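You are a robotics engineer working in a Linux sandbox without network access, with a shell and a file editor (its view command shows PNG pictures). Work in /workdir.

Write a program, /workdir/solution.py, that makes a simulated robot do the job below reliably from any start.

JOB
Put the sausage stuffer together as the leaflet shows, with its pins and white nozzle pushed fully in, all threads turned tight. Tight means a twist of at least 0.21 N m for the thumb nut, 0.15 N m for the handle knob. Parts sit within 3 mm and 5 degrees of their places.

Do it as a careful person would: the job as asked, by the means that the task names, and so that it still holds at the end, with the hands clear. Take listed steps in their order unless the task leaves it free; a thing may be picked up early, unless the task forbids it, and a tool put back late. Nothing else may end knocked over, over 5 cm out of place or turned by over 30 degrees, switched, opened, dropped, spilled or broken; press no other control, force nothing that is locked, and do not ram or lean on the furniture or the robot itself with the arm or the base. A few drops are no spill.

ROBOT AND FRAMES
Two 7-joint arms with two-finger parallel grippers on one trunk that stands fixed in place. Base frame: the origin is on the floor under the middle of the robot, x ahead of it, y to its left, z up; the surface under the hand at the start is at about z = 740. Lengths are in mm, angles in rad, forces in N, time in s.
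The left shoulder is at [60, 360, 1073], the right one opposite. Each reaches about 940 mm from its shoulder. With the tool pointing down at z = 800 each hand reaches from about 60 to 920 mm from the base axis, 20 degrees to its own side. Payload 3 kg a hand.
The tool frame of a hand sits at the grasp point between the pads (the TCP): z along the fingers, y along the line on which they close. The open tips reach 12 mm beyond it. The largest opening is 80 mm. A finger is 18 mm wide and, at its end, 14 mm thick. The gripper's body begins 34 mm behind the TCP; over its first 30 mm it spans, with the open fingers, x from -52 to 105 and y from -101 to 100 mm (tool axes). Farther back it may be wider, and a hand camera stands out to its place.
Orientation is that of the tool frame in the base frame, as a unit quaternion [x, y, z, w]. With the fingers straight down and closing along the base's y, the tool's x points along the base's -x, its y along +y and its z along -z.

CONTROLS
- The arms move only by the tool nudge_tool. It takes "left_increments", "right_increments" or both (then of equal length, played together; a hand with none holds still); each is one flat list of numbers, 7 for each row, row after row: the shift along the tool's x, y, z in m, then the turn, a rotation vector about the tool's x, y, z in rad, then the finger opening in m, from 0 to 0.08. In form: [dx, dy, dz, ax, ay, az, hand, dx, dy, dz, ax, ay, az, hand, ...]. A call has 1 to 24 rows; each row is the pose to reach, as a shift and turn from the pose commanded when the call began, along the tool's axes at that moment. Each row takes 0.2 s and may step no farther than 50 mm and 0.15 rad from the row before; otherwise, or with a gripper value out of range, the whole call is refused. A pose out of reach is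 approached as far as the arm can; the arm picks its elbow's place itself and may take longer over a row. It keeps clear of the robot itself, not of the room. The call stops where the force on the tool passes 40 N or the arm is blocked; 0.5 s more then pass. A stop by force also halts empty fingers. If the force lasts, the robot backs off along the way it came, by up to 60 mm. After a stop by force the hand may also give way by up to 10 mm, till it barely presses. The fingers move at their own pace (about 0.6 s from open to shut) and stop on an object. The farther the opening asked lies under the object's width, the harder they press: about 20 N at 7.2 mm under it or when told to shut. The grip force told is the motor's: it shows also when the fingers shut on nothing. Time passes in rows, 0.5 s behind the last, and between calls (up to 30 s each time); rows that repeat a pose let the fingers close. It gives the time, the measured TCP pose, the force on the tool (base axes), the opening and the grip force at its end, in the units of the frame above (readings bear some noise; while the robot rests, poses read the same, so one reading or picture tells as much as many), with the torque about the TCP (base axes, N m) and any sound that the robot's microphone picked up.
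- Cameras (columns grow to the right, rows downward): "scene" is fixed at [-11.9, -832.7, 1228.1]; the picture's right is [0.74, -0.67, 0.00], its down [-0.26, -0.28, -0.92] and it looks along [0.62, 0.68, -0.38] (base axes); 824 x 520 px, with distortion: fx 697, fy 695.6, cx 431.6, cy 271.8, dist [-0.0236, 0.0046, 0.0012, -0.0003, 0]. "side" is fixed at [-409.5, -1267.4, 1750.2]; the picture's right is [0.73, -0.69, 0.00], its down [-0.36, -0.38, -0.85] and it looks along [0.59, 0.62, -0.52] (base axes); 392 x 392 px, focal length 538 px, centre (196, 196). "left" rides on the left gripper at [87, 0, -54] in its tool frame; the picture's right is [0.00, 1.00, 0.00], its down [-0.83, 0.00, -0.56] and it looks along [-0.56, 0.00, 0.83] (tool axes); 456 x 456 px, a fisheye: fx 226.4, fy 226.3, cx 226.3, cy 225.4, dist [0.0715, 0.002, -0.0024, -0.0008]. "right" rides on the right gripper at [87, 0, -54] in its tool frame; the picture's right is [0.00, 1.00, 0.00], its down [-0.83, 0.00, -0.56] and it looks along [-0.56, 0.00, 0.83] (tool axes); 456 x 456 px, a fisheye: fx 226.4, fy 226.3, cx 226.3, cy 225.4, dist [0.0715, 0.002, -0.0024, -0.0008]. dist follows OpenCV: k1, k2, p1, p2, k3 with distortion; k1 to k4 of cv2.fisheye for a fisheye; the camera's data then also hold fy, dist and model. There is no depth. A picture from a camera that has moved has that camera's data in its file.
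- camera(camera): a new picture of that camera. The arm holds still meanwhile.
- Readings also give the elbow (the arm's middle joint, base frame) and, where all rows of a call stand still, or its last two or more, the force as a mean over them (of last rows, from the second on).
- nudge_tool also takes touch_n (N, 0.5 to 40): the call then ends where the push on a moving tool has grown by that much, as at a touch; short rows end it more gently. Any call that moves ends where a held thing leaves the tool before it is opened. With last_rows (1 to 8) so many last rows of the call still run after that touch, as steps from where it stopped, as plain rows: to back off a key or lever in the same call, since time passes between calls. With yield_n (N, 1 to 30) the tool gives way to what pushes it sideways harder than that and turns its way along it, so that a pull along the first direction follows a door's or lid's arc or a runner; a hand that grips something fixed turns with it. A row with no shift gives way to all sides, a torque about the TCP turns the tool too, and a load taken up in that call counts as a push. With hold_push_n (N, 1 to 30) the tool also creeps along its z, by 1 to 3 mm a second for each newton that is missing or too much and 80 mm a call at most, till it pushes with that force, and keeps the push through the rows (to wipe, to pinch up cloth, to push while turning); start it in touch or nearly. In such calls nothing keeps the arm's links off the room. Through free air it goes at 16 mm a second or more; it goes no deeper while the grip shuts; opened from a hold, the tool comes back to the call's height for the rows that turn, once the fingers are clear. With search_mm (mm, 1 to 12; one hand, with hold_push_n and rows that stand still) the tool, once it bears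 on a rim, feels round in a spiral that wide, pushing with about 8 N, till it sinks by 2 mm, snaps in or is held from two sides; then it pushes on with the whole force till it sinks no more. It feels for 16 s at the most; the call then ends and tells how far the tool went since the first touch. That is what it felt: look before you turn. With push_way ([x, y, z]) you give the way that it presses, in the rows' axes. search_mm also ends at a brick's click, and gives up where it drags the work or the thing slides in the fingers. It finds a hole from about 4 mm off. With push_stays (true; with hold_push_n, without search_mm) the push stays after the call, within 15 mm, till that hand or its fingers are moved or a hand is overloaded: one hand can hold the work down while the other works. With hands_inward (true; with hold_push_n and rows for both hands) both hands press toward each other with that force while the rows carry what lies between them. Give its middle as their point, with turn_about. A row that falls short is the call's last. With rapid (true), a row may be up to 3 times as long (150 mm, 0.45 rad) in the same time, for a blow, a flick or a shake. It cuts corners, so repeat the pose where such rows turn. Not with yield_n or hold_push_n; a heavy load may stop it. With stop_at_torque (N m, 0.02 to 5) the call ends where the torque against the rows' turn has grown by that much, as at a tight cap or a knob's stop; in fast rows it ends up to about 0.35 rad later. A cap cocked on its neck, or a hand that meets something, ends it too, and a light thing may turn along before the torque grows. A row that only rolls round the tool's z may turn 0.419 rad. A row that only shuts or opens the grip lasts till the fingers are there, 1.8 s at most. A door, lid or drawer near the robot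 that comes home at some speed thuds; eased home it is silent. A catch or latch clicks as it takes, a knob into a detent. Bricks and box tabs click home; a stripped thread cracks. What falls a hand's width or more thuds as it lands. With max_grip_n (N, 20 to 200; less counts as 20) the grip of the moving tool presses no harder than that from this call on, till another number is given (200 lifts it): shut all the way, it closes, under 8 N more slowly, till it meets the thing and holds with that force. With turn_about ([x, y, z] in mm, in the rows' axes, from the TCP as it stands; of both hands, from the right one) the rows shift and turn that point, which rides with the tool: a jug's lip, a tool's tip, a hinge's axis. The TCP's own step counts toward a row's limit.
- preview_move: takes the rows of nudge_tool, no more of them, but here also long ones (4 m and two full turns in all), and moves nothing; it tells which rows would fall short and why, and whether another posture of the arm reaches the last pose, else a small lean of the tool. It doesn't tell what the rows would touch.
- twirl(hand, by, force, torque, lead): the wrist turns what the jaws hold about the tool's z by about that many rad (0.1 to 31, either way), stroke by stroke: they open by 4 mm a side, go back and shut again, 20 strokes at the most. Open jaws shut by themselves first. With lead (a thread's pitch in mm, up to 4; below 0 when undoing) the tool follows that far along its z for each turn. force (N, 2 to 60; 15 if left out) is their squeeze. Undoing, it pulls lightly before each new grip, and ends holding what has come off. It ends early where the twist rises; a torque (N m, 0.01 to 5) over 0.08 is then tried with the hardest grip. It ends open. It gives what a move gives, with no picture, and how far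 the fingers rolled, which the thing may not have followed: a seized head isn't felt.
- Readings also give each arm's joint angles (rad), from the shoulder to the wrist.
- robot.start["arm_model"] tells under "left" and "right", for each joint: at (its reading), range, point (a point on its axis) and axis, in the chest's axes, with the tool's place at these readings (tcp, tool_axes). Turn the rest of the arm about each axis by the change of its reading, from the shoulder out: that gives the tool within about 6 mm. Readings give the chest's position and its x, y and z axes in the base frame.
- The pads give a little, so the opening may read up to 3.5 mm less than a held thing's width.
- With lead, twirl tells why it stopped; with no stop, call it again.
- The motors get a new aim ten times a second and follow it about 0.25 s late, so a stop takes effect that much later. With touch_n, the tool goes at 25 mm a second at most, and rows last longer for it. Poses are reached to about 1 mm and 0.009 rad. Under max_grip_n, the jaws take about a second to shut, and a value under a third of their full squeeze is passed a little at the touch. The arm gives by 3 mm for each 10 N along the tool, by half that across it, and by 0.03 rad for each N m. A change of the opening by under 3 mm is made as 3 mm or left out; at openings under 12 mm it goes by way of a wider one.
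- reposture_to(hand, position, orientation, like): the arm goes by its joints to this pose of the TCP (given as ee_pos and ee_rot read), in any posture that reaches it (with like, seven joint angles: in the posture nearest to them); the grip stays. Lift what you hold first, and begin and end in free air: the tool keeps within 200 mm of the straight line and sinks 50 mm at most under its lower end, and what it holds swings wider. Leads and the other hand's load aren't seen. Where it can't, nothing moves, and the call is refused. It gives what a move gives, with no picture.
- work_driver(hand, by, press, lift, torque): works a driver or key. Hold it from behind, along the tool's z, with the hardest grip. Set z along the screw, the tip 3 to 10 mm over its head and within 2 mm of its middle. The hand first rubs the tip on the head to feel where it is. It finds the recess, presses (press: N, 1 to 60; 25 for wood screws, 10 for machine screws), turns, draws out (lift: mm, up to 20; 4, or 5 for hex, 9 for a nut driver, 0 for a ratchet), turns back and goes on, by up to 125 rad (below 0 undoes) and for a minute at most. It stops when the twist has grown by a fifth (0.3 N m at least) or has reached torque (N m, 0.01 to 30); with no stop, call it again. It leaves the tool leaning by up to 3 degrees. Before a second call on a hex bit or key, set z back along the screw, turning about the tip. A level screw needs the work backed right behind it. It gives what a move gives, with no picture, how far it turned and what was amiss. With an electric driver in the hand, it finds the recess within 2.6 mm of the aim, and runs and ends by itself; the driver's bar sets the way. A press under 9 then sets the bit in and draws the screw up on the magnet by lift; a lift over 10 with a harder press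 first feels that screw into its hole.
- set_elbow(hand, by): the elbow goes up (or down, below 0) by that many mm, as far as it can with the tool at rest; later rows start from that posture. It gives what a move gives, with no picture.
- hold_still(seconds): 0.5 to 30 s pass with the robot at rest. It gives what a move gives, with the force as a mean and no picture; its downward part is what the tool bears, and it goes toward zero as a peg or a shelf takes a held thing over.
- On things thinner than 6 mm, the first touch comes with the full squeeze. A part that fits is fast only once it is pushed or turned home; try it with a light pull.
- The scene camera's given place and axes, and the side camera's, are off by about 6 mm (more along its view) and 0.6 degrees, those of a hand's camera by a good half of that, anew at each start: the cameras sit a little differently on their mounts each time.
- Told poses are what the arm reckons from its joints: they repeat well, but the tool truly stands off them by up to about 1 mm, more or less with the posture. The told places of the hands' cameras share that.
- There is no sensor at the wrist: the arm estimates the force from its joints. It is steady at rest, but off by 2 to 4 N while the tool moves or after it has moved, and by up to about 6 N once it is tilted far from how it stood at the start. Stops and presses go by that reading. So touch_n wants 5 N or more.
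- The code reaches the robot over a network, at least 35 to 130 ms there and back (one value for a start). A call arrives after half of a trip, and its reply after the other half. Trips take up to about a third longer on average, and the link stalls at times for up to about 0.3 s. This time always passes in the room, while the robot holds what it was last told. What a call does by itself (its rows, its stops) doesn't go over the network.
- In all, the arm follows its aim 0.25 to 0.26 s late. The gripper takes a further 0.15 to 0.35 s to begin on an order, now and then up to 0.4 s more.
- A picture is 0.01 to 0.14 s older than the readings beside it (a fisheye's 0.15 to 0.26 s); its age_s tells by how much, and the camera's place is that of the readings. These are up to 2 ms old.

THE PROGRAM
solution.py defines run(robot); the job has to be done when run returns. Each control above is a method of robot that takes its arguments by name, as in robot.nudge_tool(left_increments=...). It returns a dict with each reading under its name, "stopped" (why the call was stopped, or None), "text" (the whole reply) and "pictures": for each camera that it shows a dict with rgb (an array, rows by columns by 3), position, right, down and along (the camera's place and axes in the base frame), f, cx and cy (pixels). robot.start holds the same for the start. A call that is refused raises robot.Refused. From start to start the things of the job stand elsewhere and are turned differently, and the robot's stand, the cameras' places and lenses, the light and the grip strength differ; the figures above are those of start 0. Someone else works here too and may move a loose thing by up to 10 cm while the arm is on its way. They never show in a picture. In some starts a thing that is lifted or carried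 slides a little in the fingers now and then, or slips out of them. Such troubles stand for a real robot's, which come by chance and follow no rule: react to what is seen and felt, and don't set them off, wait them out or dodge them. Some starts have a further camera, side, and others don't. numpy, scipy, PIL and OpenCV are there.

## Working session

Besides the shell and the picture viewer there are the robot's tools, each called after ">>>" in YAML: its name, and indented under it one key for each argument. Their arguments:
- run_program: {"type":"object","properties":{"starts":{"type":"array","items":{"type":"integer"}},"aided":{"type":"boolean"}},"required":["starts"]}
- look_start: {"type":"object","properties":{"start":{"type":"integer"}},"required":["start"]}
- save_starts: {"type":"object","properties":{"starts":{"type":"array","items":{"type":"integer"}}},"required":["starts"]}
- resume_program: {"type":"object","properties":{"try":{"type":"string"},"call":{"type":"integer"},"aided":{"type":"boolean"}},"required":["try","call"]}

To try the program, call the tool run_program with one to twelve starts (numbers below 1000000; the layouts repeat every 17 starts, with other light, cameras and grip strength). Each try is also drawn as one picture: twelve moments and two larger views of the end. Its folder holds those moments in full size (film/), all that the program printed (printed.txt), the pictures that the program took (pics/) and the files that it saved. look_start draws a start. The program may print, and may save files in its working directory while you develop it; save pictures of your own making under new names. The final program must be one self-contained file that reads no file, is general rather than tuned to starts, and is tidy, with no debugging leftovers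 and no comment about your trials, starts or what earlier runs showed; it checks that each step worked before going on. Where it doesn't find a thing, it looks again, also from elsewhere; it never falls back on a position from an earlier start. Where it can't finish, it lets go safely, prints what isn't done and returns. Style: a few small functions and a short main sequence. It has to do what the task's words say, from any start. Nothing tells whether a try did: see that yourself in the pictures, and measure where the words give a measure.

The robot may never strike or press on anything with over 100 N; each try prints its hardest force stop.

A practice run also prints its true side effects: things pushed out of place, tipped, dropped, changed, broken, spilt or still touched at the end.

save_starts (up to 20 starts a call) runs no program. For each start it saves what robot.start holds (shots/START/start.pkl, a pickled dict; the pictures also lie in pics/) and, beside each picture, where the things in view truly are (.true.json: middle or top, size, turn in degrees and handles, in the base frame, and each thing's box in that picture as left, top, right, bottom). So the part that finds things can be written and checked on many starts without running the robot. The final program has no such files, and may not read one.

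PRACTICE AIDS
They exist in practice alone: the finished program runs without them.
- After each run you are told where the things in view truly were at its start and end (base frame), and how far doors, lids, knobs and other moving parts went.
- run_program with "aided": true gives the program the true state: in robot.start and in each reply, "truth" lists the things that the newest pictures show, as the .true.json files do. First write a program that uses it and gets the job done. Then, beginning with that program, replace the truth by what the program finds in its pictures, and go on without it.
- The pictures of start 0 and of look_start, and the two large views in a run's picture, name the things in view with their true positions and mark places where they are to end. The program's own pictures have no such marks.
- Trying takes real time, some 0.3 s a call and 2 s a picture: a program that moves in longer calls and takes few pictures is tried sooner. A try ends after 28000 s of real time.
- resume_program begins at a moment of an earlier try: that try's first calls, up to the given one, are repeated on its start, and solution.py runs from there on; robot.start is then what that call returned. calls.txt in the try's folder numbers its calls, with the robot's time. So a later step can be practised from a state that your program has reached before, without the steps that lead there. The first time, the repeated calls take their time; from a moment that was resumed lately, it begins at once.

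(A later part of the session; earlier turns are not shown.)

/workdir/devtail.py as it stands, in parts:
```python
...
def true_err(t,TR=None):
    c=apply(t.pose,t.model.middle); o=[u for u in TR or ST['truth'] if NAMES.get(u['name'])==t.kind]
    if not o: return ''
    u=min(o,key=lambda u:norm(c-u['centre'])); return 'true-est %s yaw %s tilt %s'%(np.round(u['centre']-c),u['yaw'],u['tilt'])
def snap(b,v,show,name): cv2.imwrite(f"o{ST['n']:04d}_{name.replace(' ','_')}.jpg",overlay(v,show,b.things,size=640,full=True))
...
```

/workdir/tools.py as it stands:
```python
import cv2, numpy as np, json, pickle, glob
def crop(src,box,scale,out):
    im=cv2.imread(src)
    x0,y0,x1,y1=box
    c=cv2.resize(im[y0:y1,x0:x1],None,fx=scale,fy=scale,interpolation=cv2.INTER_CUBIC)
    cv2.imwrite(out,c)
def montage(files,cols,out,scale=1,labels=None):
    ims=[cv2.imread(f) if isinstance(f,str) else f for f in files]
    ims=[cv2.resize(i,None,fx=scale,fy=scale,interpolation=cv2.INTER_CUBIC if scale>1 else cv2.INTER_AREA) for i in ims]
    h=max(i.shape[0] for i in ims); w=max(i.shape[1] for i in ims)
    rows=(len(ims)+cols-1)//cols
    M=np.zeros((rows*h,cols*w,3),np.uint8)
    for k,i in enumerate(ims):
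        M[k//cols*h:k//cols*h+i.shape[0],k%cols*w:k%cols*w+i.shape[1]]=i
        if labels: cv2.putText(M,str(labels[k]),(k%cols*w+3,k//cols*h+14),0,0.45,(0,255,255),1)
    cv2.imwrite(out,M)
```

>>> run_program:
  starts: [0,1,2,3,5,7,8,9,11,12,13,15]
  aided: true

```text
start 0: the program ran to its end; ended at 946 s after 473 calls; force stops 0; side effects: none; picture: runs/062_start0/film.png
truly, at the start (base frame, mm): stuffer base middle [636.0, -150.0, 768.0], turned -90.0 degrees; column middle [728.0, 148.0, 834.0], turned -109.0 degrees; lock pin middle [516.0, -224.0, 748.0], turned -177.0 degrees; column middle [710.0, 96.0, 834.0], turned -109.0 degrees; lock pin middle [435.0, -8.0, 748.0], turned 150.0 degrees; stuffer barrel middle [634.0, -367.0, 797.0], turned 118.0 degrees; wide nozzle middle [646.0, 126.0, 770.0], turned -91.0 degrees; plunger middle [551.0, -572.0, 850.0], turned -177.0 degrees; barrel cover middle [476.0, -403.0, 754.0], turned -132.0 degrees; cross bar middle [583.0, 258.0, 746.0], turned 7.0 degrees; plunger handle middle [465.0, 115.0, 748.0], turned 150.0 degrees; narrow nozzle middle [692.0, 46.0, 827.0], turned -109.0 degrees; thumb nut middle [497.0, -21.0, 751.0], turned -103.0 degrees; thumb nut middle [759.0, -83.0, 751.0], turned -55.0 degrees; handle knob middle [473.0, -93.0, 752.0], turned 7.0 degrees; parts holder middle [676.0, 113.0, 767.0], turned -109.0 degrees
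truly, at the end (base frame, mm): stuffer base middle [636.0, -150.0, 768.0], turned -90.0 degrees; column middle [728.0, 148.0, 834.0], turned -109.0 degrees; lock pin middle [516.0, -224.0, 748.0], turned -177.0 degrees; column middle [710.0, 96.0, 834.0], turned -109.0 degrees; lock pin middle [435.0, -8.0, 748.0], turned 150.0 degrees; stuffer barrel middle [634.0, -367.0, 797.0], turned 118.0 degrees; wide nozzle middle [646.0, 126.0, 770.0], turned -91.0 degrees; plunger middle [551.0, -572.0, 850.0], turned -177.0 degrees; barrel cover middle [476.0, -403.0, 754.0], turned -132.0 degrees; cross bar middle [583.0, 258.0, 746.0], turned 7.0 degrees; plunger handle middle [465.0, 115.0, 748.0], turned 150.0 degrees; narrow nozzle middle [692.0, 46.0, 827.0], turned -109.0 degrees; thumb nut middle [518.0, 25.0, 751.0], turned -143.0 degrees; thumb nut middle [797.0, -327.0, 751.0], turned -174.0 degrees; handle knob middle [473.0, -93.0, 752.0], turned 7.0 degrees; parts holder middle [676.0, 113.0, 767.0], turned -109.0 degrees

start 1: the program ran to its end; ended at 758 s after 390 calls; force stops 0; side effects: none; picture: runs/062_start1/film.png
truly, at the start (base frame, mm): stuffer base middle [672.0, -140.0, 768.0], turned -88.0 degrees; column middle [717.0, 186.0, 834.0], turned -62.0 degrees; lock pin middle [783.0, -255.0, 748.0], turned -177.0 degrees; column middle [742.0, 137.0, 834.0], turned -62.0 degrees; lock pin middle [520.0, -208.0, 748.0], turned -161.0 degrees; stuffer barrel middle [785.0, -389.0, 797.0], turned 152.0 degrees; wide nozzle middle [677.0, 112.0, 770.0], turned -44.0 degrees; plunger middle [774.0, -552.0, 850.0], turned -82.0 degrees; barrel cover middle [625.0, -469.0, 754.0], turned -129.0 degrees; cross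 bar middle [580.0, 130.0, 746.0], turned -90.0 degrees; plunger handle middle [511.0, 185.0, 748.0], turned -112.0 degrees; narrow nozzle middle [767.0, 90.0, 827.0], turned -62.0 degrees; thumb nut middle [469.0, 60.0, 751.0], turned 55.0 degrees; thumb nut middle [550.0, -277.0, 751.0], turned 175.0 degrees; handle knob middle [483.0, -311.0, 752.0], turned 136.0 degrees; parts holder middle [707.0, 125.0, 767.0], turned -62.0 degrees
truly, at the end (base frame, mm): stuffer base middle [672.0, -140.0, 768.0], turned -88.0 degrees; column middle [717.0, 186.0, 834.0], turned -62.0 degrees; lock pin middle [783.0, -255.0, 748.0], turned -177.0 degrees; column middle [742.0, 137.0, 834.0], turned -62.0 degrees; lock pin middle [520.0, -208.0, 748.0], turned -161.0 degrees; stuffer barrel middle [785.0, -389.0, 797.0], turned 152.0 degrees; wide nozzle middle [677.0, 112.0, 770.0], turned -44.0 degrees; plunger middle [774.0, -552.0, 850.0], turned -82.0 degrees; barrel cover middle [625.0, -469.0, 754.0], turned -129.0 degrees; cross bar middle [553.0, -375.0, 746.0], turned -150.0 degrees; plunger handle middle [504.0, -550.0, 748.0], turned -150.0 degrees; narrow nozzle middle [767.0, 90.0, 827.0], turned -62.0 degrees; thumb nut middle [515.0, 98.0, 753.0], turned -44.0 degrees; thumb nut middle [555.0, -219.0, 751.0], turned -60.0 degrees; handle knob middle [483.0, -311.0, 752.0], turned 136.0 degrees; parts holder middle [707.0, 125.0, 767.0], turned -62.0 degrees

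start 2: the program ran to its end; ended at 810 s after 431 calls; force stops 0; side effects: none; picture: runs/062_start2/film.png
truly, at the start (base frame, mm): stuffer base middle [626.0, -168.0, 768.0], turned 125.0 degrees; column middle [715.0, 171.0, 834.0], turned -126.0 degrees; lock pin middle [436.0, -143.0, 748.0], turned 122.0 degrees; column middle [683.0, 126.0, 834.0], turned -126.0 degrees; lock pin middle [444.0, -287.0, 748.0], turned -96.0 degrees; stuffer barrel middle [468.0, -535.0, 797.0], turned 155.0 degrees; wide nozzle middle [631.0, 173.0, 770.0], turned -108.0 degrees; plunger middle [645.0, -419.0, 850.0], turned -77.0 degrees; barrel cover middle [430.0, -363.0, 754.0], turned -90.0 degrees; cross bar middle [454.0, 139.0, 746.0], turned -76.0 degrees; plunger handle middle [374.0, 102.0, 748.0], turned -99.0 degrees; narrow nozzle middle [652.0, 83.0, 827.0], turned -126.0 degrees; thumb nut middle [394.0, -16.0, 751.0], turned 4.0 degrees; thumb nut middle [376.0, -245.0, 751.0], turned 106.0 degrees; handle knob middle [631.0, -605.0, 752.0], turned 139.0 degrees; leaflet middle [892.0, -233.0, 873.0], turned -92.0 degrees
truly, at the end (base frame, mm): stuffer base middle [626.0, -168.0, 768.0], turned 125.0 degrees; column middle [715.0, 171.0, 834.0], turned -126.0 degrees; lock pin middle [436.0, -143.0, 748.0], turned 122.0 degrees; column middle [683.0, 126.0, 834.0], turned -126.0 degrees; lock pin middle [444.0, -287.0, 748.0], turned -96.0 degrees; stuffer barrel middle [461.0, -531.0, 797.0], turned 158.0 degrees; wide nozzle middle [631.0, 173.0, 770.0], turned -108.0 degrees; plunger middle [645.0, -419.0, 850.0], turned -77.0 degrees; barrel cover middle [430.0, -363.0, 754.0], turned -90.0 degrees; cross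 bar middle [454.0, 139.0, 746.0], turned -76.0 degrees; plunger handle middle [374.0, 102.0, 748.0], turned -99.0 degrees; narrow nozzle middle [652.0, 83.0, 827.0], turned -126.0 degrees; thumb nut middle [15.0, 186.0, 61.0], turned -147.0 degrees; thumb nut middle [376.0, -245.0, 751.0], turned 106.0 degrees; handle knob middle [521.0, -507.0, 753.0], turned -122.0 degrees
CRASH .twist),2),s.width))
                      ~~~^^^^^^^^^^
  File "solution.py", line 405, in move
    raise Trouble("the %s arm stopped: %s" % (self.side, stopped))
<run_path>.Trouble: the left arm stopped: stopped in row 3 (left hand): the arm was blocked; the commanded pose is now the measured one

start 3: the program ran to its end; ended at 827 s after 411 calls; force stops 0; side effects: none; picture: runs/062_start3/film.png
truly, at the start (base frame, mm): stuffer base middle [679.0, -23.0, 768.0], turned -175.0 degrees; column middle [767.0, 331.0, 834.0], turned -86.0 degrees; lock pin middle [660.0, 144.0, 748.0], turned -111.0 degrees; column middle [770.0, 277.0, 834.0], turned -86.0 degrees; lock pin middle [508.0, -87.0, 748.0], turned -176.0 degrees; stuffer barrel middle [734.0, -260.0, 797.0], turned 140.0 degrees; wide nozzle middle [700.0, 279.0, 770.0], turned -68.0 degrees; plunger middle [633.0, -487.0, 850.0], turned -130.0 degrees; barrel cover middle [569.0, -200.0, 754.0], turned 64.0 degrees; cross bar middle [560.0, 303.0, 746.0], turned 105.0 degrees; plunger handle middle [462.0, 80.0, 748.0], turned -110.0 degrees; narrow nozzle middle [774.0, 224.0, 827.0], turned -86.0 degrees; thumb nut middle [418.0, -334.0, 751.0], turned -104.0 degrees; thumb nut middle [505.0, -312.0, 751.0], turned 120.0 degrees; handle knob middle [473.0, -255.0, 752.0], turned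 -11.0 degrees; parts holder middle [733.0, 279.0, 767.0], turned -86.0 degrees
truly, at the end (base frame, mm):

start 5: the program ran to its end; ended at 442 s after 233 calls; force stops 0; side effects: none; picture: runs/062_start5/film.png
truly, at the start (base frame, mm): stuffer base middle [739.0, -25.0, 768.0], turned -96.0 degrees; column middle [752.0, 324.0, 834.0], turned -73.0 degrees; lock pin middle [619.0, -256.0, 748.0], turned 59.0 degrees; column middle [769.0, 272.0, 834.0], turned -73.0 degrees; lock pin middle [589.0, 370.0, 748.0], turned -88.0 degrees; stuffer barrel middle [751.0, -321.0, 797.0], turned 15.0 degrees; wide nozzle middle [700.0, 258.0, 770.0], turned -54.0 degrees; plunger middle [883.0, -371.0, 850.0], turned -69.0 degrees; barrel cover middle [613.0, -517.0, 754.0], turned -8.0 degrees; cross bar middle [873.0, 230.0, 746.0], turned -91.0 degrees; plunger handle middle [590.0, 71.0, 748.0], turned 114.0 degrees; narrow nozzle middle [784.0, 221.0, 827.0], turned -73.0 degrees; thumb nut middle [556.0, -60.0, 751.0], turned -6.0 degrees; thumb nut middle [556.0, -195.0, 751.0], turned -147.0 degrees; handle knob middle [539.0, -398.0, 752.0], turned -82.0 degrees; parts holder middle [731.0, 266.0, 767.0], turned -73.0 degrees
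truly, at the end (base frame, mm): stuffer base middle [739.0, -25.0, 768.0], turned -96.0 degrees; column middle [752.0, 324.0, 834.0], turned -73.0 degrees; lock pin middle [619.0, -256.0, 748.0], turned 59.0 degrees; column middle [769.0, 272.0, 834.0], turned -73.0 degrees; lock pin middle [589.0, 370.0, 748.0], turned -88.0 degrees; stuffer barrel middle [751.0, -321.0, 797.0], turned 15.0 degrees; wide nozzle middle [700.0, 258.0, 770.0], turned -54.0 degrees; plunger middle [883.0, -371.0, 850.0], turned -69.0 degrees; barrel cover middle [613.0, -517.0, 754.0], turned -8.0 degrees; cross bar middle [873.0, 230.0, 746.0], turned -91.0 degrees; plunger handle middle [590.0, 71.0, 748.0], turned 114.0 degrees; narrow nozzle middle [784.0, 221.0, 827.0], turned -73.0 degrees; thumb nut middle [556.0, 224.0, 751.0], turned -127.0 degrees; thumb nut middle [555.0, -75.0, 751.0], turned -69.0 degrees; handle knob middle [539.0, -398.0, 752.0], turned -82.0 degrees; parts holder middle [731.0, 266.0, 767.0], turned -73.0 degrees

start 7: the program ran to its end; ended at 609 s after 308 calls; force stops 0; side effects: none; picture: runs/062_start7/film.png
truly, at the start (base frame, mm): stuffer base middle [740.0, -74.0, 768.0], turned 106.0 degrees; column middle [785.0, 253.0, 834.0], turned -102.0 degrees; lock pin middle [578.0, -41.0, 748.0], turned -101.0 degrees; column middle [773.0, 199.0, 834.0], turned -102.0 degrees; lock pin middle [478.0, 44.0, 748.0], turned -176.0 degrees; stuffer barrel middle [624.0, -341.0, 797.0], turned -18.0 degrees; wide nozzle middle [706.0, 221.0, 770.0], turned -83.0 degrees; plunger middle [800.0, -375.0, 850.0], turned 97.0 degrees; barrel cover middle [589.0, -487.0, 754.0], turned -77.0 degrees; cross bar middle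 [578.0, 241.0, 746.0], turned 87.0 degrees; plunger handle middle [486.0, 279.0, 748.0], turned 10.0 degrees; narrow nozzle middle [762.0, 148.0, 827.0], turned -102.0 degrees; thumb nut middle [814.0, -249.0, 751.0], turned 81.0 degrees; thumb nut middle [600.0, -229.0, 751.0], turned 104.0 degrees; handle knob middle [489.0, -159.0, 752.0], turned -158.0 degrees; parts holder middle [738.0, 212.0, 767.0], turned -102.0 degrees
truly, at the end (base frame, mm):

start 8: the program ran to its end; ended at 262 s after 162 calls; force stops 0; side effects: none; picture: runs/062_start8/film.png
truly, at the start (base frame, mm): stuffer base middle [775.0, -161.0, 768.0], turned -88.0 degrees; column middle [743.0, 235.0, 834.0], turned -92.0 degrees; lock pin middle [573.0, -231.0, 748.0], turned -10.0 degrees; column middle [741.0, 180.0, 834.0], turned -92.0 degrees; lock pin middle [491.0, 8.0, 748.0], turned -50.0 degrees; stuffer barrel middle [799.0, -351.0, 797.0], turned -91.0 degrees; wide nozzle middle [672.0, 190.0, 770.0], turned -73.0 degrees; plunger middle [534.0, -87.0, 850.0], turned -106.0 degrees; barrel cover middle [710.0, -547.0, 754.0], turned -5.0 degrees; cross bar middle [567.0, 141.0, 746.0], turned 91.0 degrees; plunger handle middle [509.0, 177.0, 748.0], turned -78.0 degrees; narrow nozzle middle [740.0, 127.0, 827.0], turned -92.0 degrees; thumb nut middle [611.0, -403.0, 751.0], turned -51.0 degrees; thumb nut middle [644.0, -24.0, 751.0], turned -119.0 degrees; handle knob middle [825.0, -443.0, 752.0], turned 176.0 degrees; parts holder middle [704.0, 186.0, 767.0], turned -92.0 degrees
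truly, at the end (base frame, mm): stuffer base middle [775.0, -161.0, 768.0], turned -88.0 degrees; column middle [743.0, 235.0, 834.0], turned -92.0 degrees; lock pin middle [573.0, -231.0, 748.0], turned -10.0 degrees; column middle [741.0, 180.0, 834.0], turned -92.0 degrees; lock pin middle [491.0, 8.0, 748.0], turned -50.0 degrees; stuffer barrel middle [799.0, -351.0, 797.0], turned -91.0 degrees; wide nozzle middle [672.0, 190.0, 770.0], turned -73.0 degrees; plunger middle [534.0, -87.0, 850.0], turned -106.0 degrees; barrel cover middle [710.0, -547.0, 754.0], turned -5.0 degrees; cross bar middle [567.0, 141.0, 746.0], turned 91.0 degrees; plunger handle middle [509.0, 177.0, 748.0], turned -78.0 degrees; narrow nozzle middle [740.0, 127.0, 827.0], turned -92.0 degrees; thumb nut middle [550.0, -437.0, 751.0], turned 103.0 degrees; thumb nut middle [692.0, 48.0, 751.0], turned 69.0 degrees; handle knob middle [825.0, -443.0, 752.0], turned 176.0 degrees; parts holder middle [704.0, 186.0, 767.0], turned -92.0 degrees

start 9: the program ran to its end; ended at 376 s after 190 calls; force stops 0; side effects: stuff nut on the floor; picture: runs/062_start9/film.png
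truly, at the start (base frame, mm): stuffer base middle [780.0, -136.0, 768.0], turned -78.0 degrees; column middle [801.0, 179.0, 834.0], turned -91.0 degrees; lock pin middle [615.0, 112.0, 748.0], turned -52.0 degrees; column middle [800.0, 124.0, 834.0], turned -91.0 degrees; lock pin middle [633.0, -46.0, 748.0], turned 104.0 degrees; stuffer barrel middle [889.0, -522.0, 797.0], turned -45.0 degrees; wide nozzle middle [730.0, 132.0, 770.0], turned -73.0 degrees; plunger middle [586.0, -464.0, 850.0], turned -107.0 degrees; barrel cover middle [716.0, -449.0, 754.0], turned -76.0 degrees; cross bar middle [532.0, 71.0, 746.0], turned 100.0 degrees; plunger handle middle [890.0, 225.0, 748.0], turned 65.0 degrees; narrow nozzle middle [799.0, 71.0, 827.0], turned -91.0 degrees; thumb nut middle [530.0, -200.0, 751.0], turned -161.0 degrees; thumb nut middle [654.0, -340.0, 751.0], turned 147.0 degrees; handle knob middle [695.0, -557.0, 752.0], turned -8.0 degrees; parts holder middle [763.0, 129.0, 767.0], turned -91.0 degrees
truly, at the end (base frame, mm): stuffer base middle [780.0, -136.0, 768.0], turned -78.0 degrees; column middle [801.0, 179.0, 834.0], turned -91.0 degrees; lock pin middle [615.0, 112.0, 748.0], turned -52.0 degrees; column middle [800.0, 124.0, 834.0], turned -91.0 degrees; lock pin middle [633.0, -46.0, 748.0], turned 104.0 degrees; stuffer barrel middle [889.0, -522.0, 797.0], turned -45.0 degrees; wide nozzle middle [730.0, 132.0, 770.0], turned -73.0 degrees; plunger middle [586.0, -464.0, 850.0], turned -107.0 degrees; barrel cover middle [716.0, -449.0, 754.0], turned -76.0 degrees; cross bar middle [532.0, 71.0, 746.0], turned 100.0 degrees; plunger handle middle [890.0, 225.0, 748.0], turned 65.0 degrees; narrow nozzle middle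 [799.0, 71.0, 827.0], turned -91.0 degrees; thumb nut middle [-667.0, -645.0, 11.0], turned 9.0 degrees; thumb nut middle [654.0, -340.0, 751.0], turned 147.0 degrees; handle knob middle [695.0, -557.0, 752.0], turned -8.0 degrees
CRASH           ~~~^^^^^^^^^^
  File "solution.py", line 405, in move
    raise Trouble("the %s arm stopped: %s" % (self.side, stopped))
<run_path>.Trouble: the left arm stopped: stopped in row 4 (left hand): the arm was blocked (upper arm on something outside); the commanded pose is now the measured one

start 11: the program ran to its end; ended at 388 s after 209 calls; force stops 0; side effects: none; picture: runs/062_start11/film.png
truly, at the start (base frame, mm): stuffer base middle [743.0, -62.0, 768.0], turned -82.0 degrees; column middle [822.0, 279.0, 834.0], turned -106.0 degrees; lock pin middle [498.0, 21.0, 748.0], turned 134.0 degrees; column middle [807.0, 226.0, 834.0], turned -106.0 degrees; lock pin middle [580.0, -119.0, 748.0], turned 162.0 degrees; stuffer barrel middle [784.0, -356.0, 797.0], turned 26.0 degrees; wide nozzle middle [742.0, 253.0, 770.0], turned -88.0 degrees; plunger middle [761.0, -536.0, 850.0], turned 9.0 degrees; barrel cover middle [538.0, -223.0, 754.0], turned -90.0 degrees; cross bar middle [599.0, 245.0, 746.0], turned -79.0 degrees; plunger handle middle [590.0, 67.0, 748.0], turned 39.0 degrees; narrow nozzle middle [792.0, 175.0, 827.0], turned -106.0 degrees; thumb nut middle [505.0, -95.0, 751.0], turned -110.0 degrees; thumb nut middle [581.0, -17.0, 751.0], turned -78.0 degrees; handle knob middle [530.0, -381.0, 752.0], turned -8.0 degrees
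truly, at the end (base frame, mm): stuffer base middle [743.0, -62.0, 768.0], turned -82.0 degrees; column middle [822.0, 279.0, 834.0], turned -106.0 degrees; lock pin middle [498.0, 21.0, 748.0], turned 134.0 degrees; column middle [807.0, 226.0, 834.0], turned -106.0 degrees; lock pin middle [580.0, -119.0, 748.0], turned 162.0 degrees; stuffer barrel middle [784.0, -356.0, 797.0], turned 26.0 degrees; wide nozzle middle [742.0, 253.0, 770.0], turned -88.0 degrees; plunger middle [761.0, -536.0, 850.0], turned 9.0 degrees; barrel cover middle [538.0, -223.0, 754.0], turned -90.0 degrees; cross bar middle [599.0, 245.0, 746.0], turned -79.0 degrees; plunger handle middle [549.0, -501.0, 748.0], turned 30.0 degrees; narrow nozzle middle [792.0, 175.0, 827.0], turned -106.0 degrees; thumb nut middle [439.0, -117.0, 751.0], turned 69.0 degrees; thumb nut middle [503.0, 150.0, 753.0], turned 13.0 degrees; handle knob middle [530.0, -381.0, 752.0], turned -8.0 degrees; parts holder middle [772.0, 241.0, 767.0], turned -106.0 degrees

start 12: the program ran to its end; ended at 679 s after 322 calls; force stops 0; side effects: none; picture: runs/062_start12/film.png
truly, at the start (base frame, mm): stuffer base middle [701.0, -156.0, 768.0], turned -90.0 degrees; column middle [711.0, 137.0, 834.0], turned -83.0 degrees; lock pin middle [476.0, -256.0, 748.0], turned -109.0 degrees; column middle [718.0, 82.0, 834.0], turned -83.0 degrees; lock pin middle [465.0, -4.0, 748.0], turned -72.0 degrees; stuffer barrel middle [708.0, -432.0, 797.0], turned 109.0 degrees; wide nozzle middle [648.0, 81.0, 770.0], turned -65.0 degrees; plunger middle [705.0, -595.0, 850.0], turned -30.0 degrees; barrel cover middle [523.0, -376.0, 754.0], turned -81.0 degrees; cross bar middle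 [514.0, 139.0, 746.0], turned -126.0 degrees; plunger handle middle [652.0, 260.0, 748.0], turned -76.0 degrees; narrow nozzle middle [724.0, 29.0, 827.0], turned -83.0 degrees; thumb nut middle [518.0, -99.0, 751.0], turned -80.0 degrees; thumb nut middle [534.0, -187.0, 751.0], turned -88.0 degrees; handle knob middle [429.0, -364.0, 752.0], turned -108.0 degrees; parts holder middle [680.0, 83.0, 767.0], turned -83.0 degrees
truly, at the end (base frame, mm): stuffer base middle [701.0, -156.0, 768.0], turned -90.0 degrees; column middle [711.0, 137.0, 834.0], turned -83.0 degrees; lock pin middle [476.0, -256.0, 748.0], turned -109.0 degrees; column middle [718.0, 82.0, 834.0], turned -83.0 degrees; lock pin middle [465.0, -4.0, 748.0], turned -72.0 degrees; stuffer barrel middle [708.0, -432.0, 797.0], turned 109.0 degrees; wide nozzle middle [648.0, 81.0, 770.0], turned -65.0 degrees; plunger middle [705.0, -595.0, 850.0], turned -30.0 degrees; barrel cover middle [523.0, -376.0, 754.0], turned -81.0 degrees; cross bar middle [514.0, 139.0, 746.0], turned -126.0 degrees; plunger handle middle [652.0, 260.0, 748.0], turned -76.0 degrees; narrow nozzle middle [724.0, 29.0, 827.0], turned -83.0 degrees; thumb nut middle [446.0, 251.0, 751.0], turned 57.0 degrees; thumb nut middle [613.0, -135.0, 753.0], turned 116.0 degrees; handle knob middle [429.0, -364.0, 752.0], turned -108.0 degrees; parts holder middle [680.0, 83.0, 767.0], turned -83.0 degrees

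start 13: the program ran to its end; ended at 257 s after 133 calls; force stops 0; side effects: none; picture: runs/062_start13/film.png
truly, at the start (base frame, mm): stuffer base middle [683.0, -142.0, 768.0], turned -89.0 degrees; column middle [759.0, 180.0, 834.0], turned -113.0 degrees; lock pin middle [473.0, -99.0, 748.0], turned 133.0 degrees; column middle [737.0, 129.0, 834.0], turned -113.0 degrees; lock pin middle [493.0, -303.0, 748.0], turned -171.0 degrees; stuffer barrel middle [698.0, -351.0, 797.0], turned -79.0 degrees; wide nozzle middle [675.0, 164.0, 770.0], turned -95.0 degrees; plunger middle [612.0, -477.0, 850.0], turned 9.0 degrees; barrel cover middle [452.0, -422.0, 754.0], turned -145.0 degrees; cross bar middle [569.0, 112.0, 746.0], turned 93.0 degrees; plunger handle middle [462.0, 134.0, 748.0], turned 144.0 degrees; narrow nozzle middle [716.0, 81.0, 827.0], turned -113.0 degrees; thumb nut middle [546.0, -203.0, 751.0], turned -73.0 degrees; thumb nut middle [620.0, -560.0, 751.0], turned 135.0 degrees; handle knob middle [873.0, -363.0, 752.0], turned -78.0 degrees; parts holder middle [704.0, 149.0, 767.0], turned -113.0 degrees
truly, at the end (base frame, mm): stuffer base middle [683.0, -142.0, 768.0], turned -89.0 degrees; column middle [759.0, 180.0, 834.0], turned -113.0 degrees; lock pin middle [473.0, -99.0, 748.0], turned 133.0 degrees; column middle [737.0, 129.0, 834.0], turned -113.0 degrees; lock pin middle [493.0, -303.0, 748.0], turned -171.0 degrees; stuffer barrel middle [698.0, -351.0, 797.0], turned -79.0 degrees; wide nozzle middle [675.0, 164.0, 770.0], turned -95.0 degrees; plunger middle [612.0, -477.0, 850.0], turned 9.0 degrees; barrel cover middle [452.0, -422.0, 754.0], turned -145.0 degrees; cross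 bar middle [569.0, 112.0, 746.0], turned 93.0 degrees; plunger handle middle [462.0, 134.0, 748.0], turned 144.0 degrees; narrow nozzle middle [716.0, 81.0, 827.0], turned -113.0 degrees; thumb nut middle [514.0, -28.0, 751.0], turned -33.0 degrees; thumb nut middle [620.0, -560.0, 751.0], turned 135.0 degrees; handle knob middle [873.0, -363.0, 752.0], turned -78.0 degrees; parts holder middle [704.0, 149.0, 767.0], turned -113.0 degrees

start 15: the program ran to its end; ended at 643 s after 321 calls; force stops 0; side effects: stuff nut on the floor; picture: runs/062_start15/film.png
truly, at the start (base frame, mm): stuffer base middle [713.0, -54.0, 768.0], turned -105.0 degrees; column middle [770.0, 275.0, 834.0], turned -95.0 degrees; lock pin middle [472.0, 87.0, 748.0], turned 5.0 degrees; column middle [765.0, 220.0, 834.0], turned -95.0 degrees; lock pin middle [491.0, -75.0, 748.0], turned -17.0 degrees; stuffer barrel middle [703.0, -301.0, 797.0], turned -92.0 degrees; wide nozzle middle [696.0, 234.0, 770.0], turned -77.0 degrees; plunger middle [624.0, -425.0, 850.0], turned 64.0 degrees; barrel cover middle [520.0, -263.0, 754.0], turned 22.0 degrees; cross bar middle [589.0, 235.0, 746.0], turned -103.0 degrees; plunger handle middle [500.0, 265.0, 748.0], turned -75.0 degrees; narrow nozzle middle [760.0, 167.0, 827.0], turned -95.0 degrees; thumb nut middle [482.0, -144.0, 751.0], turned 41.0 degrees; thumb nut middle [491.0, -10.0, 751.0], turned 80.0 degrees; handle knob middle [809.0, -396.0, 752.0], turned 97.0 degrees; parts holder middle [728.0, 229.0, 767.0], turned -95.0 degrees
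truly, at the end (base frame, mm): stuffer base middle [713.0, -54.0, 768.0], turned -105.0 degrees; column middle [770.0, 275.0, 834.0], turned -95.0 degrees; lock pin middle [472.0, 87.0, 748.0], turned 5.0 degrees; column middle [765.0, 220.0, 834.0], turned -95.0 degrees; lock pin middle [491.0, -75.0, 748.0], turned -17.0 degrees; stuffer barrel middle [703.0, -301.0, 797.0], turned -92.0 degrees; wide nozzle middle [696.0, 234.0, 770.0], turned -77.0 degrees; plunger middle [624.0, -425.0, 850.0], turned 64.0 degrees; barrel cover middle [520.0, -263.0, 754.0], turned 22.0 degrees; cross bar middle [589.0, 235.0, 746.0], turned -103.0 degrees; plunger handle middle [500.0, 265.0, 748.0], turned -75.0 degrees; narrow nozzle middle [760.0, 167.0, 827.0], turned -95.0 degrees; thumb nut middle [526.0, -176.0, 751.0], turned 32.0 degrees; thumb nut middle [275.0, -263.0, 13.0], turned 123.0 degrees; handle knob middle [809.0, -396.0, 752.0], turned 97.0 degrees; parts holder middle [728.0, 229.0, 767.0], turned -95.0 degrees
```

```bash
cd /workdir; for k in 0 1 2 3; do echo "== $k"; grep -v "SURVEY\|  locate\|  held\|feel\|search\|END\|   !!.*\(sound\|heard\)" runs/062_start$k/log.txt | sed 's/  */ /g; s/agr //; s/true-est//; s/\[ /[/g; s/ cost.*//; s/yaw [-0-9.]* //; s/col [0-9.]*//' | cut -c1-150; done
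```

```text
== 0
63 take True width 31.8
66 DROP nut [767.1 -80.6 807.4]
108 examine nut True at [742.1 -57.7 750.8] tip 180 fill 0.75 0.35/398   [-2.0 2.0 0.0] tilt 180
108 PLAN drag nut right [13.6 -144.4]
125 unwind right
163 examine nut True at [775.3 -108.7 750.8] tip 180 fill 0.78 0.28/454   [-2.0 1.0 0.0] tilt 180
163 PLAN drag nut right [-12.0 -79.1]
201 unwind left
212 examine nut True at [747.6 -174.4 750.8] tip 180 fill 0.74 0.39/394   [-3.0 2.0 0.0] tilt 180
212 PLAN drag nut right [-1.3 -35.0]
215 unwind right
265 examine nut True at [740.2 -205.4 750.8] tip 180 fill 0.62 0.39/396   [5.0 33.0 0.0] tilt 180
265 PLAN drag nut right [11.6 -144.5]
292 unwind right
316 examine nut True at [779.1 -294.1 750.8] tip 180 fill 0.71 0.28/379   [-34.0 122.0 0.0] tilt 180
316 PLAN drag nut right [14.3 -31.9]
363 examine nut True at [796.8 -327.8 750.8] tip 180 fill 0.78 0.31/400   [0.0 1.0 0.0] tilt 180
363 RECOVERED
375 take True width 32.0
378 DROP nut [508.0 -20.6 793.9]
397 unwind right
422 examine nut True at [532.5 -4.1 750.8] tip 180 fill 0.75 0.39/397   [-4.0 1.0 0.0] tilt 180
422 PLAN nut to [520.0 25.0] right from [533.0 -4.0] grip 4
425 unwind right
437 take True width 31.0
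445 RECOVERED
473 FINAL {('handle knob', 0, 752.0), ('thumb nut', 180, 751.0)}
== 1
64 take True width 31.5
67 DROP nut [464.1 58.9 818.9]
108 examine nut True at [514.8 97.1 753.8] tip 51 fill 0.81 0.33/385   [0.0 1.0 -1.0] tilt 51
108 PLAN drag bar left [-10.8 33.3]
109 ELBOW [220.9, 408.0, 1353.1] [680.5, 330.8, 1249.3]
109 unwind left
159 examine nut True at [514.5 96.8 753.8] tip 51 fill 0.80 0.36/382   [0.0 1.0 -1.0] tilt 51
159 PLAN drag bar right [-10.1 33.5]
160 unwind left
211 examine nut True at [513.5 97.4 753.8] tip 51 fill 0.80 0.31/386   [2.0 1.0 -1.0] tilt 51
211 PLAN drag bar left [1.3 35.0]
212 unwind left
264 examine nut True at [514.3 96.4 753.8] tip 51 fill 0.81 0.42/384   [1.0 2.0 -1.0] tilt 51
264 PLAN handle to [506.0 -550.0] right from [511.0 183.0] grip 0
265 unwind left
277 take True width 25.8
285 PLAN bar to [554.0 -375.0] right from [575.0 164.0] grip 0
296 take True width 31.8
304 RECOVERED
305 unwind right
316 take True width 31.5
319 DROP nut [558.6 -273.5 786.1]
325 unwind right
361 examine nut True at [557.3 -217.5 750.8] tip 0 fill 0.75 0.35/385   [-2.0 -2.0 0.0] tilt 0
361 RECOVERED
364 unwind right
390 FINAL {('handle knob', 0, 752.0), ('thumb nut', 0, 751.0), ('thumb nut', 51, 753.0)}
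== 2
37 take True width 27.5
40 DROP knob [628.3 -598.7 796.3]
81 examine knob True at [561.4 -604.5 753.8] tip 90 fill 0.79 0.41/376   [-0.0 0.0 -1.0] tilt 90
81 PLAN drag knob right [-7.2 79.7]
83 unwind right
131 examine knob True at [550.4 -520.6 753.8] tip 90 fill 0.81 0.46/392   [1.0 -1.0 -1.0] tilt 90
131 PLAN drag knob right [-29.8 18.3]
180 examine knob True at [520.0 -506.6 753.8] tip 90 fill 0.74 0.47/278   [1.0 -0.0 -1.0] tilt 90
180 TROUBLE no move
219 examine knob True at [520.6 -505.1 751.7] tip 0 fill 0.64 0.48/188   [0.0 -2.0 1.0] tilt 90
219 RECOVERED
232 take True width 31.9
235 DROP nut [388.2 -4.6 826.4]
278 examine nut False at [284.0 -60.0 753.8] tip 51 fill 0.20 0.21/354   [92.0 -185.0 -3.0] tilt 0
285 examine nut None at [284.0 228.0 755.2] tip 90 0.16/27   [92.0 -473.0 -4.0] tilt 0
285 TROUBLE no free way for the left arm
325 examine nut False at [284.0 268.0 753.8] tip 51 fill 0.17 0.28/189   [92.0 -513.0 -3.0] tilt 0
331 examine nut None at [324.0 192.0 753.8] tip 51 0.31/198   [52.0 -437.0 -3.0] tilt 0
331 TROUBLE no free way for the left arm
372 examine nut False at [284.0 268.0 753.8] tip 51 fill 0.21 0.26/189   [92.0 -513.0 -3.0] tilt 0
384 examine nut False at [284.0 -60.0 753.8] tip 51 fill 0.31 0.21/358   [92.0 -185.0 -3.0] tilt 0
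387 unwind right
411 ELBOW [237.2, 417.0, 1340.9] [678.8, 280.6, 1074.3]
414 unwind left
427 examine nut True at [253.2 17.8 755.2] tip 90 fill 0.84 0.27/521   [123.0 -263.0 -4.0] tilt 0
427 PLAN nut to [392.0 -54.0] left from [254.0 29.0] grip 3
428 ELBOW [137.1, 461.9, 1374.1] [252.8, 18.7, 1033.5]
428 !! nudge_tool left joints allow a turn about the tool's z of: [5.585, -0.873] | the left upper arm leant on something, up to 25 N | stops so far: 
428 take None width 80.0
428 TROUBLE the left arm stopped: stopped in row 9 (left hand): the arm was blocked (upper arm on something outside); the commanded pose is now the me
429 !! nudge_tool left joints allow a turn about the tool's z of: [5.76, -0.698] | the left upper arm leant on something, up to 73 N | hardest press o
430 !! nudge_tool left joints allow a turn about the tool's z of: [5.585, -0.873] | the left upper arm leant on something, up to 46 N | hardest press 
430 TROUBLE the left arm stopped: stopped in row 4 (left hand): the arm was blocked (upper arm on something outside); the commanded pose is now the me
430 GAVE UP
431 !! nudge_tool left joints allow a turn about the tool's z of: [5.585, -0.873] | the left upper arm leant on something, up to 55 N | hardest press 
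431 Traceback (most recent call last):
 File "solution.py", line 1894, in run
 try: globals().get('experiment',_run)(R)
 ~~~~~~~~~~~~~~~~~~~~~~~~~~~~~~~~^^^
 File "solution.py", line 1929, in experiment
 let_go(b); ST['all']=[]; tour(b,pose())
 ~~~~~~^^^
 File "solution.py", line 1719, in let_go
 bench.park(arm)
 ~~~~~~~~~~^^^^^
 File "solution.py", line 904, in park
 self.travel(arm, arm.home)
 ~~~~~~~~~~~^^^^^^^^^^^^^^^
 File "solution.py", line 900, in travel
 arm.move(*self.route(arm, goal), step=25 if self.load(arm) else 40)
 ~~~~~~~~^^^^^^^^^^^^^^^^^^^^^^^^^^^^^^^^^^^^^^^^^^^^^^^^^^^^^^^^^^^
 File "solution.py", line 1849, in mv
 def mv(s,*a,**k): _mv(s,*a,**k); ST.get('tq',[]).append((round(float(s.twist),2),s.width))
 ~~~^^^^^^^^^^
 File "solution.py", line 405, in move
 raise Trouble("the %s arm stopped: %s" % (self.side, stopped))
<run_path>.Trouble: the left arm stopped: stopped in row 3 (left hand): the arm was blocked; the commanded pose is now the measured one

== 3
26 SKIP nut
38 take True width 27.2
41 DROP knob [470.2 -248.0 809.2]
60 unwind right
84 examine knob True at [460.1 -158.5 753.8] tip 90 fill 0.70 0.44/392   [1.0 0.0 -1.0] tilt 90
84 PLAN drag knob left [10.3 -33.5]
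86 unwind right
137 examine knob True at [470.0 -184.3 753.8] tip 90 fill 0.71 0.44/412   [1.0 -1.0 -1.0] tilt 90
137 PLAN cover to [462.0 -550.0] right from [569.0 -201.0] grip 0
139 unwind right
150 take True width 28.8
152 !! nudge_tool right joints allow a turn about the tool's z of: [2.269, -4.189] | stopped in row 5 (right hand): the held thing left the tool; the 
152 TROUBLE the right arm stopped: stopped in row 5 (right hand): the held thing left the tool; the commanded pose is now the measured one
193 examine knob True at [469.5 -185.2 753.8] tip 90 fill 0.71 0.44/410   [1.0 0.0 -1.0] tilt 90
195 unwind right
205 examine cover True at [549.2 -497.8 754.0] tip 0 fill 0.79 0.48/1090   [-0.0 -0.0 0.0] tilt 0
205 PLAN knob to [560.0 -200.0] right from [459.0 -189.0] grip 3
206 unwind right
217 !! nudge_tool right joints allow a turn about the tool's z of: [2.793, -4.538] | stopped in row 5 (right hand): the held thing left the tool; the 
217 take None width 0.0
217 TROUBLE the right arm stopped: stopped in row 5 (right hand): the held thing left the tool; the commanded pose is now the measured one
259 examine knob True at [475.6 -182.4 753.8] tip 90 fill 0.71 0.46/409   [1.0 -1.0 -1.0] tilt 90
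261 unwind right
271 examine cover True at [549.6 -497.8 754.0] tip 0 fill 0.79 0.45/1081   [-1.0 -0.0 0.0] tilt 0
271 PLAN knob to [560.0 -200.0] right from [465.0 -186.0] grip 3
272 unwind right
283 take True width 26.0
291 unwind right
302 examine knob True at [553.9 -195.9 751.7] tip 0 fill 0.77 0.34/368   [1.0 -1.0 0.0] tilt 0
302 RECOVERED
304 unwind right
315 take True width 30.8
318 DROP nut [502.1 -300.6 830.8]
360 examine nut True at [548.5 -287.4 750.8] tip 180 fill 0.73 0.26/368   [1.0 0.0 0.0] tilt 180
360 PLAN nut to [434.0 -50.0] right from [549.0 -287.0] grip 4
362 unwind right
374 take True width 30.8
383 RECOVERED
411 FINAL set()
```

```bash
cd /workdir && for k in 5 7 8 9 11 12 13 15; do echo "== $k"; grep -v "SURVEY\|  locate\|  held\|feel\|search\|END\|   !!.*\(sound\|heard\)\|unwind\|^ \|^<\|^$\|take True" runs/062_start$k/log.txt | sed 's/  */ /g; s/agr //; s/true-est//; s/\[ /[/g; s/ cost.*//; s/yaw [-0-9.]* //; s/col [0-9.]*//; s/examine/ex/; s/\.[0-9]\([] ]\)/\1/g; s/nudge_tool.*\]//' | cut -c1-130; done
```

```text
== 5
41 DROP nut [557 -66 801]
84 ex nut True at [509 -177 753] tip 51 fill 0.84 0.39/369   [-0 1 -1] tilt 51
84 PLAN nut to [556 225] left from [518 -177] grip 1
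105 ELBOW [297.9, 465.1, 1270] [589.0, 233.7, 793]
114 ex nut True at [558 224 750] tip 0 fill 0.77 0.33/383   [-2 -0 0] tilt 0
114 RECOVERED
129 DROP nut [550 -188 798]
171 ex nut True at [522 -169 753] tip 51 fill 0.81 0.34/439   [1 2 -1] tilt 51
171 PLAN nut to [556 -75] left from [520 -178] grip 1
204 ex nut True at [554 -74 750] tip 0 fill 0.64 0.36/382   [1 -1 0] tilt 0
204 RECOVERED
233 FINAL {('thumb nut', 0, 751.0), ('handle knob', 0, 752.0)}
== 7
40 DROP nut [592 -232 804]
82 ex nut True at [540 -185 753] tip 51 fill 0.70 0.46/406   [1 -2 -1] tilt 51
82 PLAN nut to [564 50] left from [544 -193] grip 1
91 take None width 54.1
91 TROUBLE the knob is no longer where it was
130 ex nut True at [540 -186 753] tip 51 fill 0.70 0.40/427   [1 -1 -1] tilt 51
130 PLAN knob to [565 75] right from [547 -138] grip 1
151 PLAN nut to [464 -100] left from [545 -193] grip 1
182 ex nut True at [464 -103 750] tip 0 fill 0.59 0.32/393   [-0 0 0] tilt 0
182 RECOVERED
199 DROP nut [819 -251 812]
242 ex nut True at [800 -278 750] tip 180 fill 0.67 0.35/309   [14 29 71] tilt 32
242 PLAN plunger to [542 -175] right from [799 -376] grip 0
260 PLAN nut to [489 125] right from [801 -279] grip 4
280 RECOVERED
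308 FINAL set()
== 8
39 DROP nut [644 -18 826]
79 ex nut True at [692 47 750] tip 0 fill 0.69 0.45/308   [-0 0 0] tilt 0
79 RECOVERED
93 DROP nut [604 -407 810]
133 ex nut True at [552 -436 750] tip 0 fill 0.71 0.41/395   [-2 -1 0] tilt 0
133 RECOVERED
162 FINAL {('thumb nut', 0, 751.0), ('handle knob', 0, 752.0)}
== 9
40 DROP nut [525 -198 791]
82 ex nut False at [288 -364 755] tip 90 fill 0.27 0.14/226   [366 24 -4] tilt 0
95 ex nut False at [284 -88 755] tip 90 fill 0.16 0.19/282   [370 -252 -4] tilt 0
132 ex nut False at [284 -312 753] tip 51 fill 0.35 0.13/183   [370 -28 -3] tilt 0
145 ex nut False at [284 -164 755] tip 90 fill 0.20 0.13/243   [370 -176 -4] tilt 0
184 ex nut True at [259 77 753] tip 51 fill 0.43 0.22/359   [395 -417 -3] tilt 0
184 PLAN nut to [529 -200] right from [256 70] grip 0
185 ELBOW [153.1, 461.1, 1369] [250.6, 15.4, 1021]
185 !!  | the left upper arm leant on something, up to 29 N | stops so far: 1 | stopped in row 8 (left hand): the arm was blocked 
185 take None width 79.9
185 TROUBLE the left arm stopped: stopped in row 8 (left hand): the arm was blocked (upper arm on something outside); the commande
186 !!  | the left upper arm leant on something, up to 71 N | hardest press of base, trunk or arm so far: 69 N | stops so far: 2 |
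187 !!  | the left upper arm leant on something, up to 55 N | hardest press of base, trunk or arm so far: 69 N | stops so far: 3 |
187 TROUBLE the left arm stopped: stopped in row 3 (left hand): the arm was blocked (upper arm on something outside); the commande
188 !!  | the left upper arm leant on something, up to 40 N | hardest press of base, trunk or arm so far: 69 N | stops so far: 4 |
188 TROUBLE the left arm stopped: stopped in row 4 (left hand): the arm was blocked (upper arm on something outside); the commande
189 !!  | the left upper arm leant on something, up to 41 N | hardest press of base, trunk or arm so far: 69 N | stops so far: 5 |
189 TROUBLE the left arm stopped: stopped in row 3 (left hand): the arm was blocked; the commanded pose is now the measured one
189 GAVE UP
190 !!  | the left upper arm leant on something, up to 50 N | hardest press of base, trunk or arm so far: 69 N | stops so far: 6 |
190 Traceback (most recent call last):
== 11
41 DROP nut [505 -98 796]
83 ex nut True at [438 -116 750] tip 0 fill 0.75 0.36/396   [0 -1 0] tilt 0
83 RECOVERED
100 DROP nut [583 -20 816]
143 ex nut True at [569 4 753] tip 51 fill 0.74 0.35/414   [1 0 -1] tilt 51
143 PLAN handle to [550 -500] right from [589 66] grip 0
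163 PLAN nut to [503 158] left from [561 2] grip 3
181 RECOVERED
209 FINAL {('handle knob', 0, 752.0), ('thumb nut', 0, 751.0), ('thumb nut', 51, 753.0)}
== 12
40 DROP nut [535 -199 799]
83 ex nut True at [589 -132 753] tip 51 fill 0.77 0.49/415   [-1 1 -1] tilt 51
83 PLAN drag nut right [-42 101]
136 ex nut True at [545 -100 753] tip 51 fill 0.80 0.33/397   [-1 1 -1] tilt 51
136 PLAN nut to [445 250] left from [509 -100] grip 1
158 PLAN nut to [520 -100] right from [552 -105] grip 0
170 !!  | stopped in row 5 (right hand): the held thing left the tool; the commanded pose is now the measured one
170 take None width 0.0
170 TROUBLE the right arm stopped: stopped in row 5 (right hand): the held thing left the tool; the commanded pose is now the meas
212 ex nut True at [610 -138 755] tip 90 fill 0.81 0.36/396   [2 4 -2] tilt 51
212 TROUBLE no move
252 ex nut True at [615 -135 753] tip 51 fill 0.82 0.40/301   [-2 0 -1] tilt 51
252 TROUBLE no move
293 ex nut True at [615 -134 753] tip 51 fill 0.82 0.44/311   [-2 -1 -1] tilt 51
293 TROUBLE no move
293 GAVE UP
322 FINAL {('handle knob', 0, 752.0), ('thumb nut', 0, 751.0), ('thumb nut', 51, 753.0)}
== 13
26 SKIP nut
26 SKIP knob
40 DROP nut [539 -193 817]
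83 ex nut True at [539 -134 750] tip 180 fill 0.73 0.29/396   [-0 -1 0] tilt 180
83 PLAN nut to [512 -25] left from [539 -135] grip 4
104 RECOVERED
133 FINAL {('thumb nut', 0, 751.0), ('handle knob', 0, 752.0), ('thumb nut', 180, 751.0)}
== 15
26 SKIP knob
33 take None width 54.0
33 TROUBLE0 the nut is no longer where it was
33 DROP nut [483 -145 740]
73 ex nut True at [526 -177 750] tip 0 fill 0.80 0.39/383   [-0 2 0] tilt 0
73 RECOVERED
91 DROP nut [486 -17 819]
135 ex nut True at [242 -109 753] tip 51 fill 0.60 0.23/312   [283 -66 -3] tilt 0
135 PLAN nut to [568 25] left from [235 -107] grip 1
143 take None width 54.0
143 TROUBLE the nut is no longer where it was
184 ex nut True at [243 -104 753] tip 51 fill 0.64 0.24/336   [282 -71 -3] tilt 0
184 PLAN nut to [568 25] left from [238 -99] grip 1
193 take None width 54.0
193 TROUBLE the nut is no longer where it was
234 ex nut True at [243 -102 753] tip 51 fill 0.61 0.25/337   [282 -74 -3] tilt 0
234 PLAN nut to [568 25] left from [238 -96] grip 1
242 take None width 54.0
242 TROUBLE the nut is no longer where it was
283 ex nut True at [238 -97 753] tip 51 fill 0.61 0.25/298   [287 -78 -3] tilt 0
283 PLAN nut to [568 25] left from [231 -95] grip 1
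292 take None width 54.0
292 TROUBLE the nut is no longer where it was
292 GAVE UP
321 FINAL {('handle knob', 0, 752.0), ('thumb nut', 51, 13.0), ('thumb nut', 0, 751.0)}
```

```bash
cd /workdir && grep -H -A1 "ELBOW" runs/05[89]_start*/log.txt runs/06*_start*/log.txt | grep -v "^--" | sed 's/runs.//; s/_start/:/; s/.log.txt//; s/  */ /g; s/\.[0-9]\([],]\)/\1/g' | cut -c1-100 | awk '/ELBOW/{printf "\n%s",$0; next}{ $1=""; printf " >%s",substr($0,1,40)}'; echo; grep -h "blocked\|leant" runs/05[589]_start*/log.txt | cut -c1-220 | head -5; cat dev.py | sed -n 40,60p
```

```text
058:26:690 ELBOW [238, 414, 1341] [679, 280, 1074] > search nut False [0.0 0.0 0] up 1.00 ag
058:27:123 ELBOW [308, 404, 1281] [763, 263, 1040] > locate column [ 1.0 -0.8 0.0 0] agr 0.6
058:27:126 ELBOW [325, 416, 1255] [763, 261, 940] > locate column [-0.4 0.4 0.0 0] agr 0.73
058:29:410 ELBOW [240, 421, 1338] [677, 271, 1075] > !! nudge_tool left joints allow a turn 
058:30:131 ELBOW [237, 415, 1341] [679, 280, 1074] > search barrel False [0.0 0.0 0] up 1.00
058:36:231 ELBOW [326, 417, 1254] [712, 170, 941] > locate column [0.3 1.3 0.0 0] agr 0.71/
058:37:218 ELBOW [335, 403, 1244] [734, 27, 1040] > stuffer [0.2 0.1 0.1 0] agr 0.66/1703 p
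058:37:270 ELBOW [224, 418, 1348] [680, 330, 1248] > unwind left
058:38:389 ELBOW [272, 403, 1316] [541, 147, 840] > held [ 0.6 0.5 -1.2 -0.0 -0.2 -0] agr 0
058:38:408 ELBOW [224, 419, 1348] [680, 329, 1249] > unwind left
060:1:258 ELBOW [236, 400, 1345] [680, 278, 1075] > unwind left
060:3:278 ELBOW [287, 404, 1304] [750, 305, 1016] > END t 531/425 cpu 24 mem 218
061:11:233 ELBOW [232, 448, 1336] [679, 332, 1248] > unwind left
061:4:221 ELBOW [316, 408, 1268] [715, 183, 930]
061:4:285 ELBOW [234, 455, 1333] [677, 331, 1251] > unwind left
061:7:216 ELBOW [238, 448, 1332] [680, 329, 1250] > unwind left
062:1:109 ELBOW [220, 408, 1353] [680, 330, 1249] > unwind left
062:2:411 ELBOW [237, 417, 1340] [678, 280, 1074] > search nut False [334.2 188.9 747] up 0
062:2:428 ELBOW [137, 461, 1374] [252, 18, 1033] > !! nudge_tool left joints allow a turn 
062:5:105 ELBOW [297, 465, 1270] [589, 233, 793] > examine nut True at [558.4 224.3 750] t
062:9:185 ELBOW [153, 461, 1369] [250, 15, 1021] > !! nudge_tool left joints allow a turn 
410    !! nudge_tool left joints allow a turn about the tool's z of: [5.236, -1.047] | the left forearm leant on something, up to 54 N | stops so far: 1 | stopped in row 7 (left hand): the arm was blocked (forearm on som
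410 >>> Setback: the left arm stopped: stopped in row 7 (left hand): the arm was blocked (forearm on something outside); the commanded pose is now the measured one
    for y in range(-700,501,100): cv2.line(im,px((300,y)),px((1150,y)),(230,230,230)); cv2.putText(im,str(y),px((305,y)),0,.3,(0,0,0))
    for t in b.things:
        for _,sh in t.model.solids:
            P=apply(t.pose@sh.frame,sh.edges(None,7)[0]); cv2.polylines(im,[cv2.convexHull(np.array([px(p) for p in P],np.int32))],True,(0,0,200) if t.kind in('base','leaflet','holder') else (150,0,0),1)
        if not t.on: cv2.putText(im,t.kind[:4],px(t.pose[:3,3]+[-12,10,0]),0,.35,(0,100,0))
    cv2.putText(im,title,(40,15),0,.5,(0,0,0)); return im
class FR: pass
def load_state(f):
    s=pickle.load(open(f,'rb')); r=FR(); r.start=pickle.load(open('/workdir/shots/0/start.pkl','rb')); b=Bench(r)
    b.things=[Thing(k,p) for k,p,_,_ in s['things']]; b.edge=s['edge']
    for t,(_,_,o,i) in zip(b.things,s['things']): t.ideal=i; t.on=None if o is None else (b.things[o] if isinstance(o,int) else b.arms[o=='left'])
    for a,(m,o) in zip(b.arms,s['arms']): a.mount,a.opening=m,o
    b.truth=s.get('truth'); b.handled=None if s.get('handled') is None else b.things[s['handled']]
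    w=os.path.dirname(f)+'/wood.pkl'
    for a,w in zip(b.arms,s.get('wood') or (pickle.load(open(w,'rb')) if os.path.exists(w) else [])): a.wood=w
    if 'view' in s:
        d=s['view']; a=b.arms[d['side']=='left']; a.pose,a.width=d['tool'],d['opening']; b.view=View(a,d['pic'])
    return b
def view_at(b,run,call,width):
    d=glob.glob(f'/workdir/runs/{run}_*')[0]; calls=[l.split() for l in open(d+'/calls.txt')]
    n=sum(c[3]=='camera' for c in calls[:call]); f=[f for f in sorted(glob.glob(d+'/pics/*.png'),key=lambda f:int(f.split('/')[-1].split('_')[0])) if '/000_' not in f][n-1]
```

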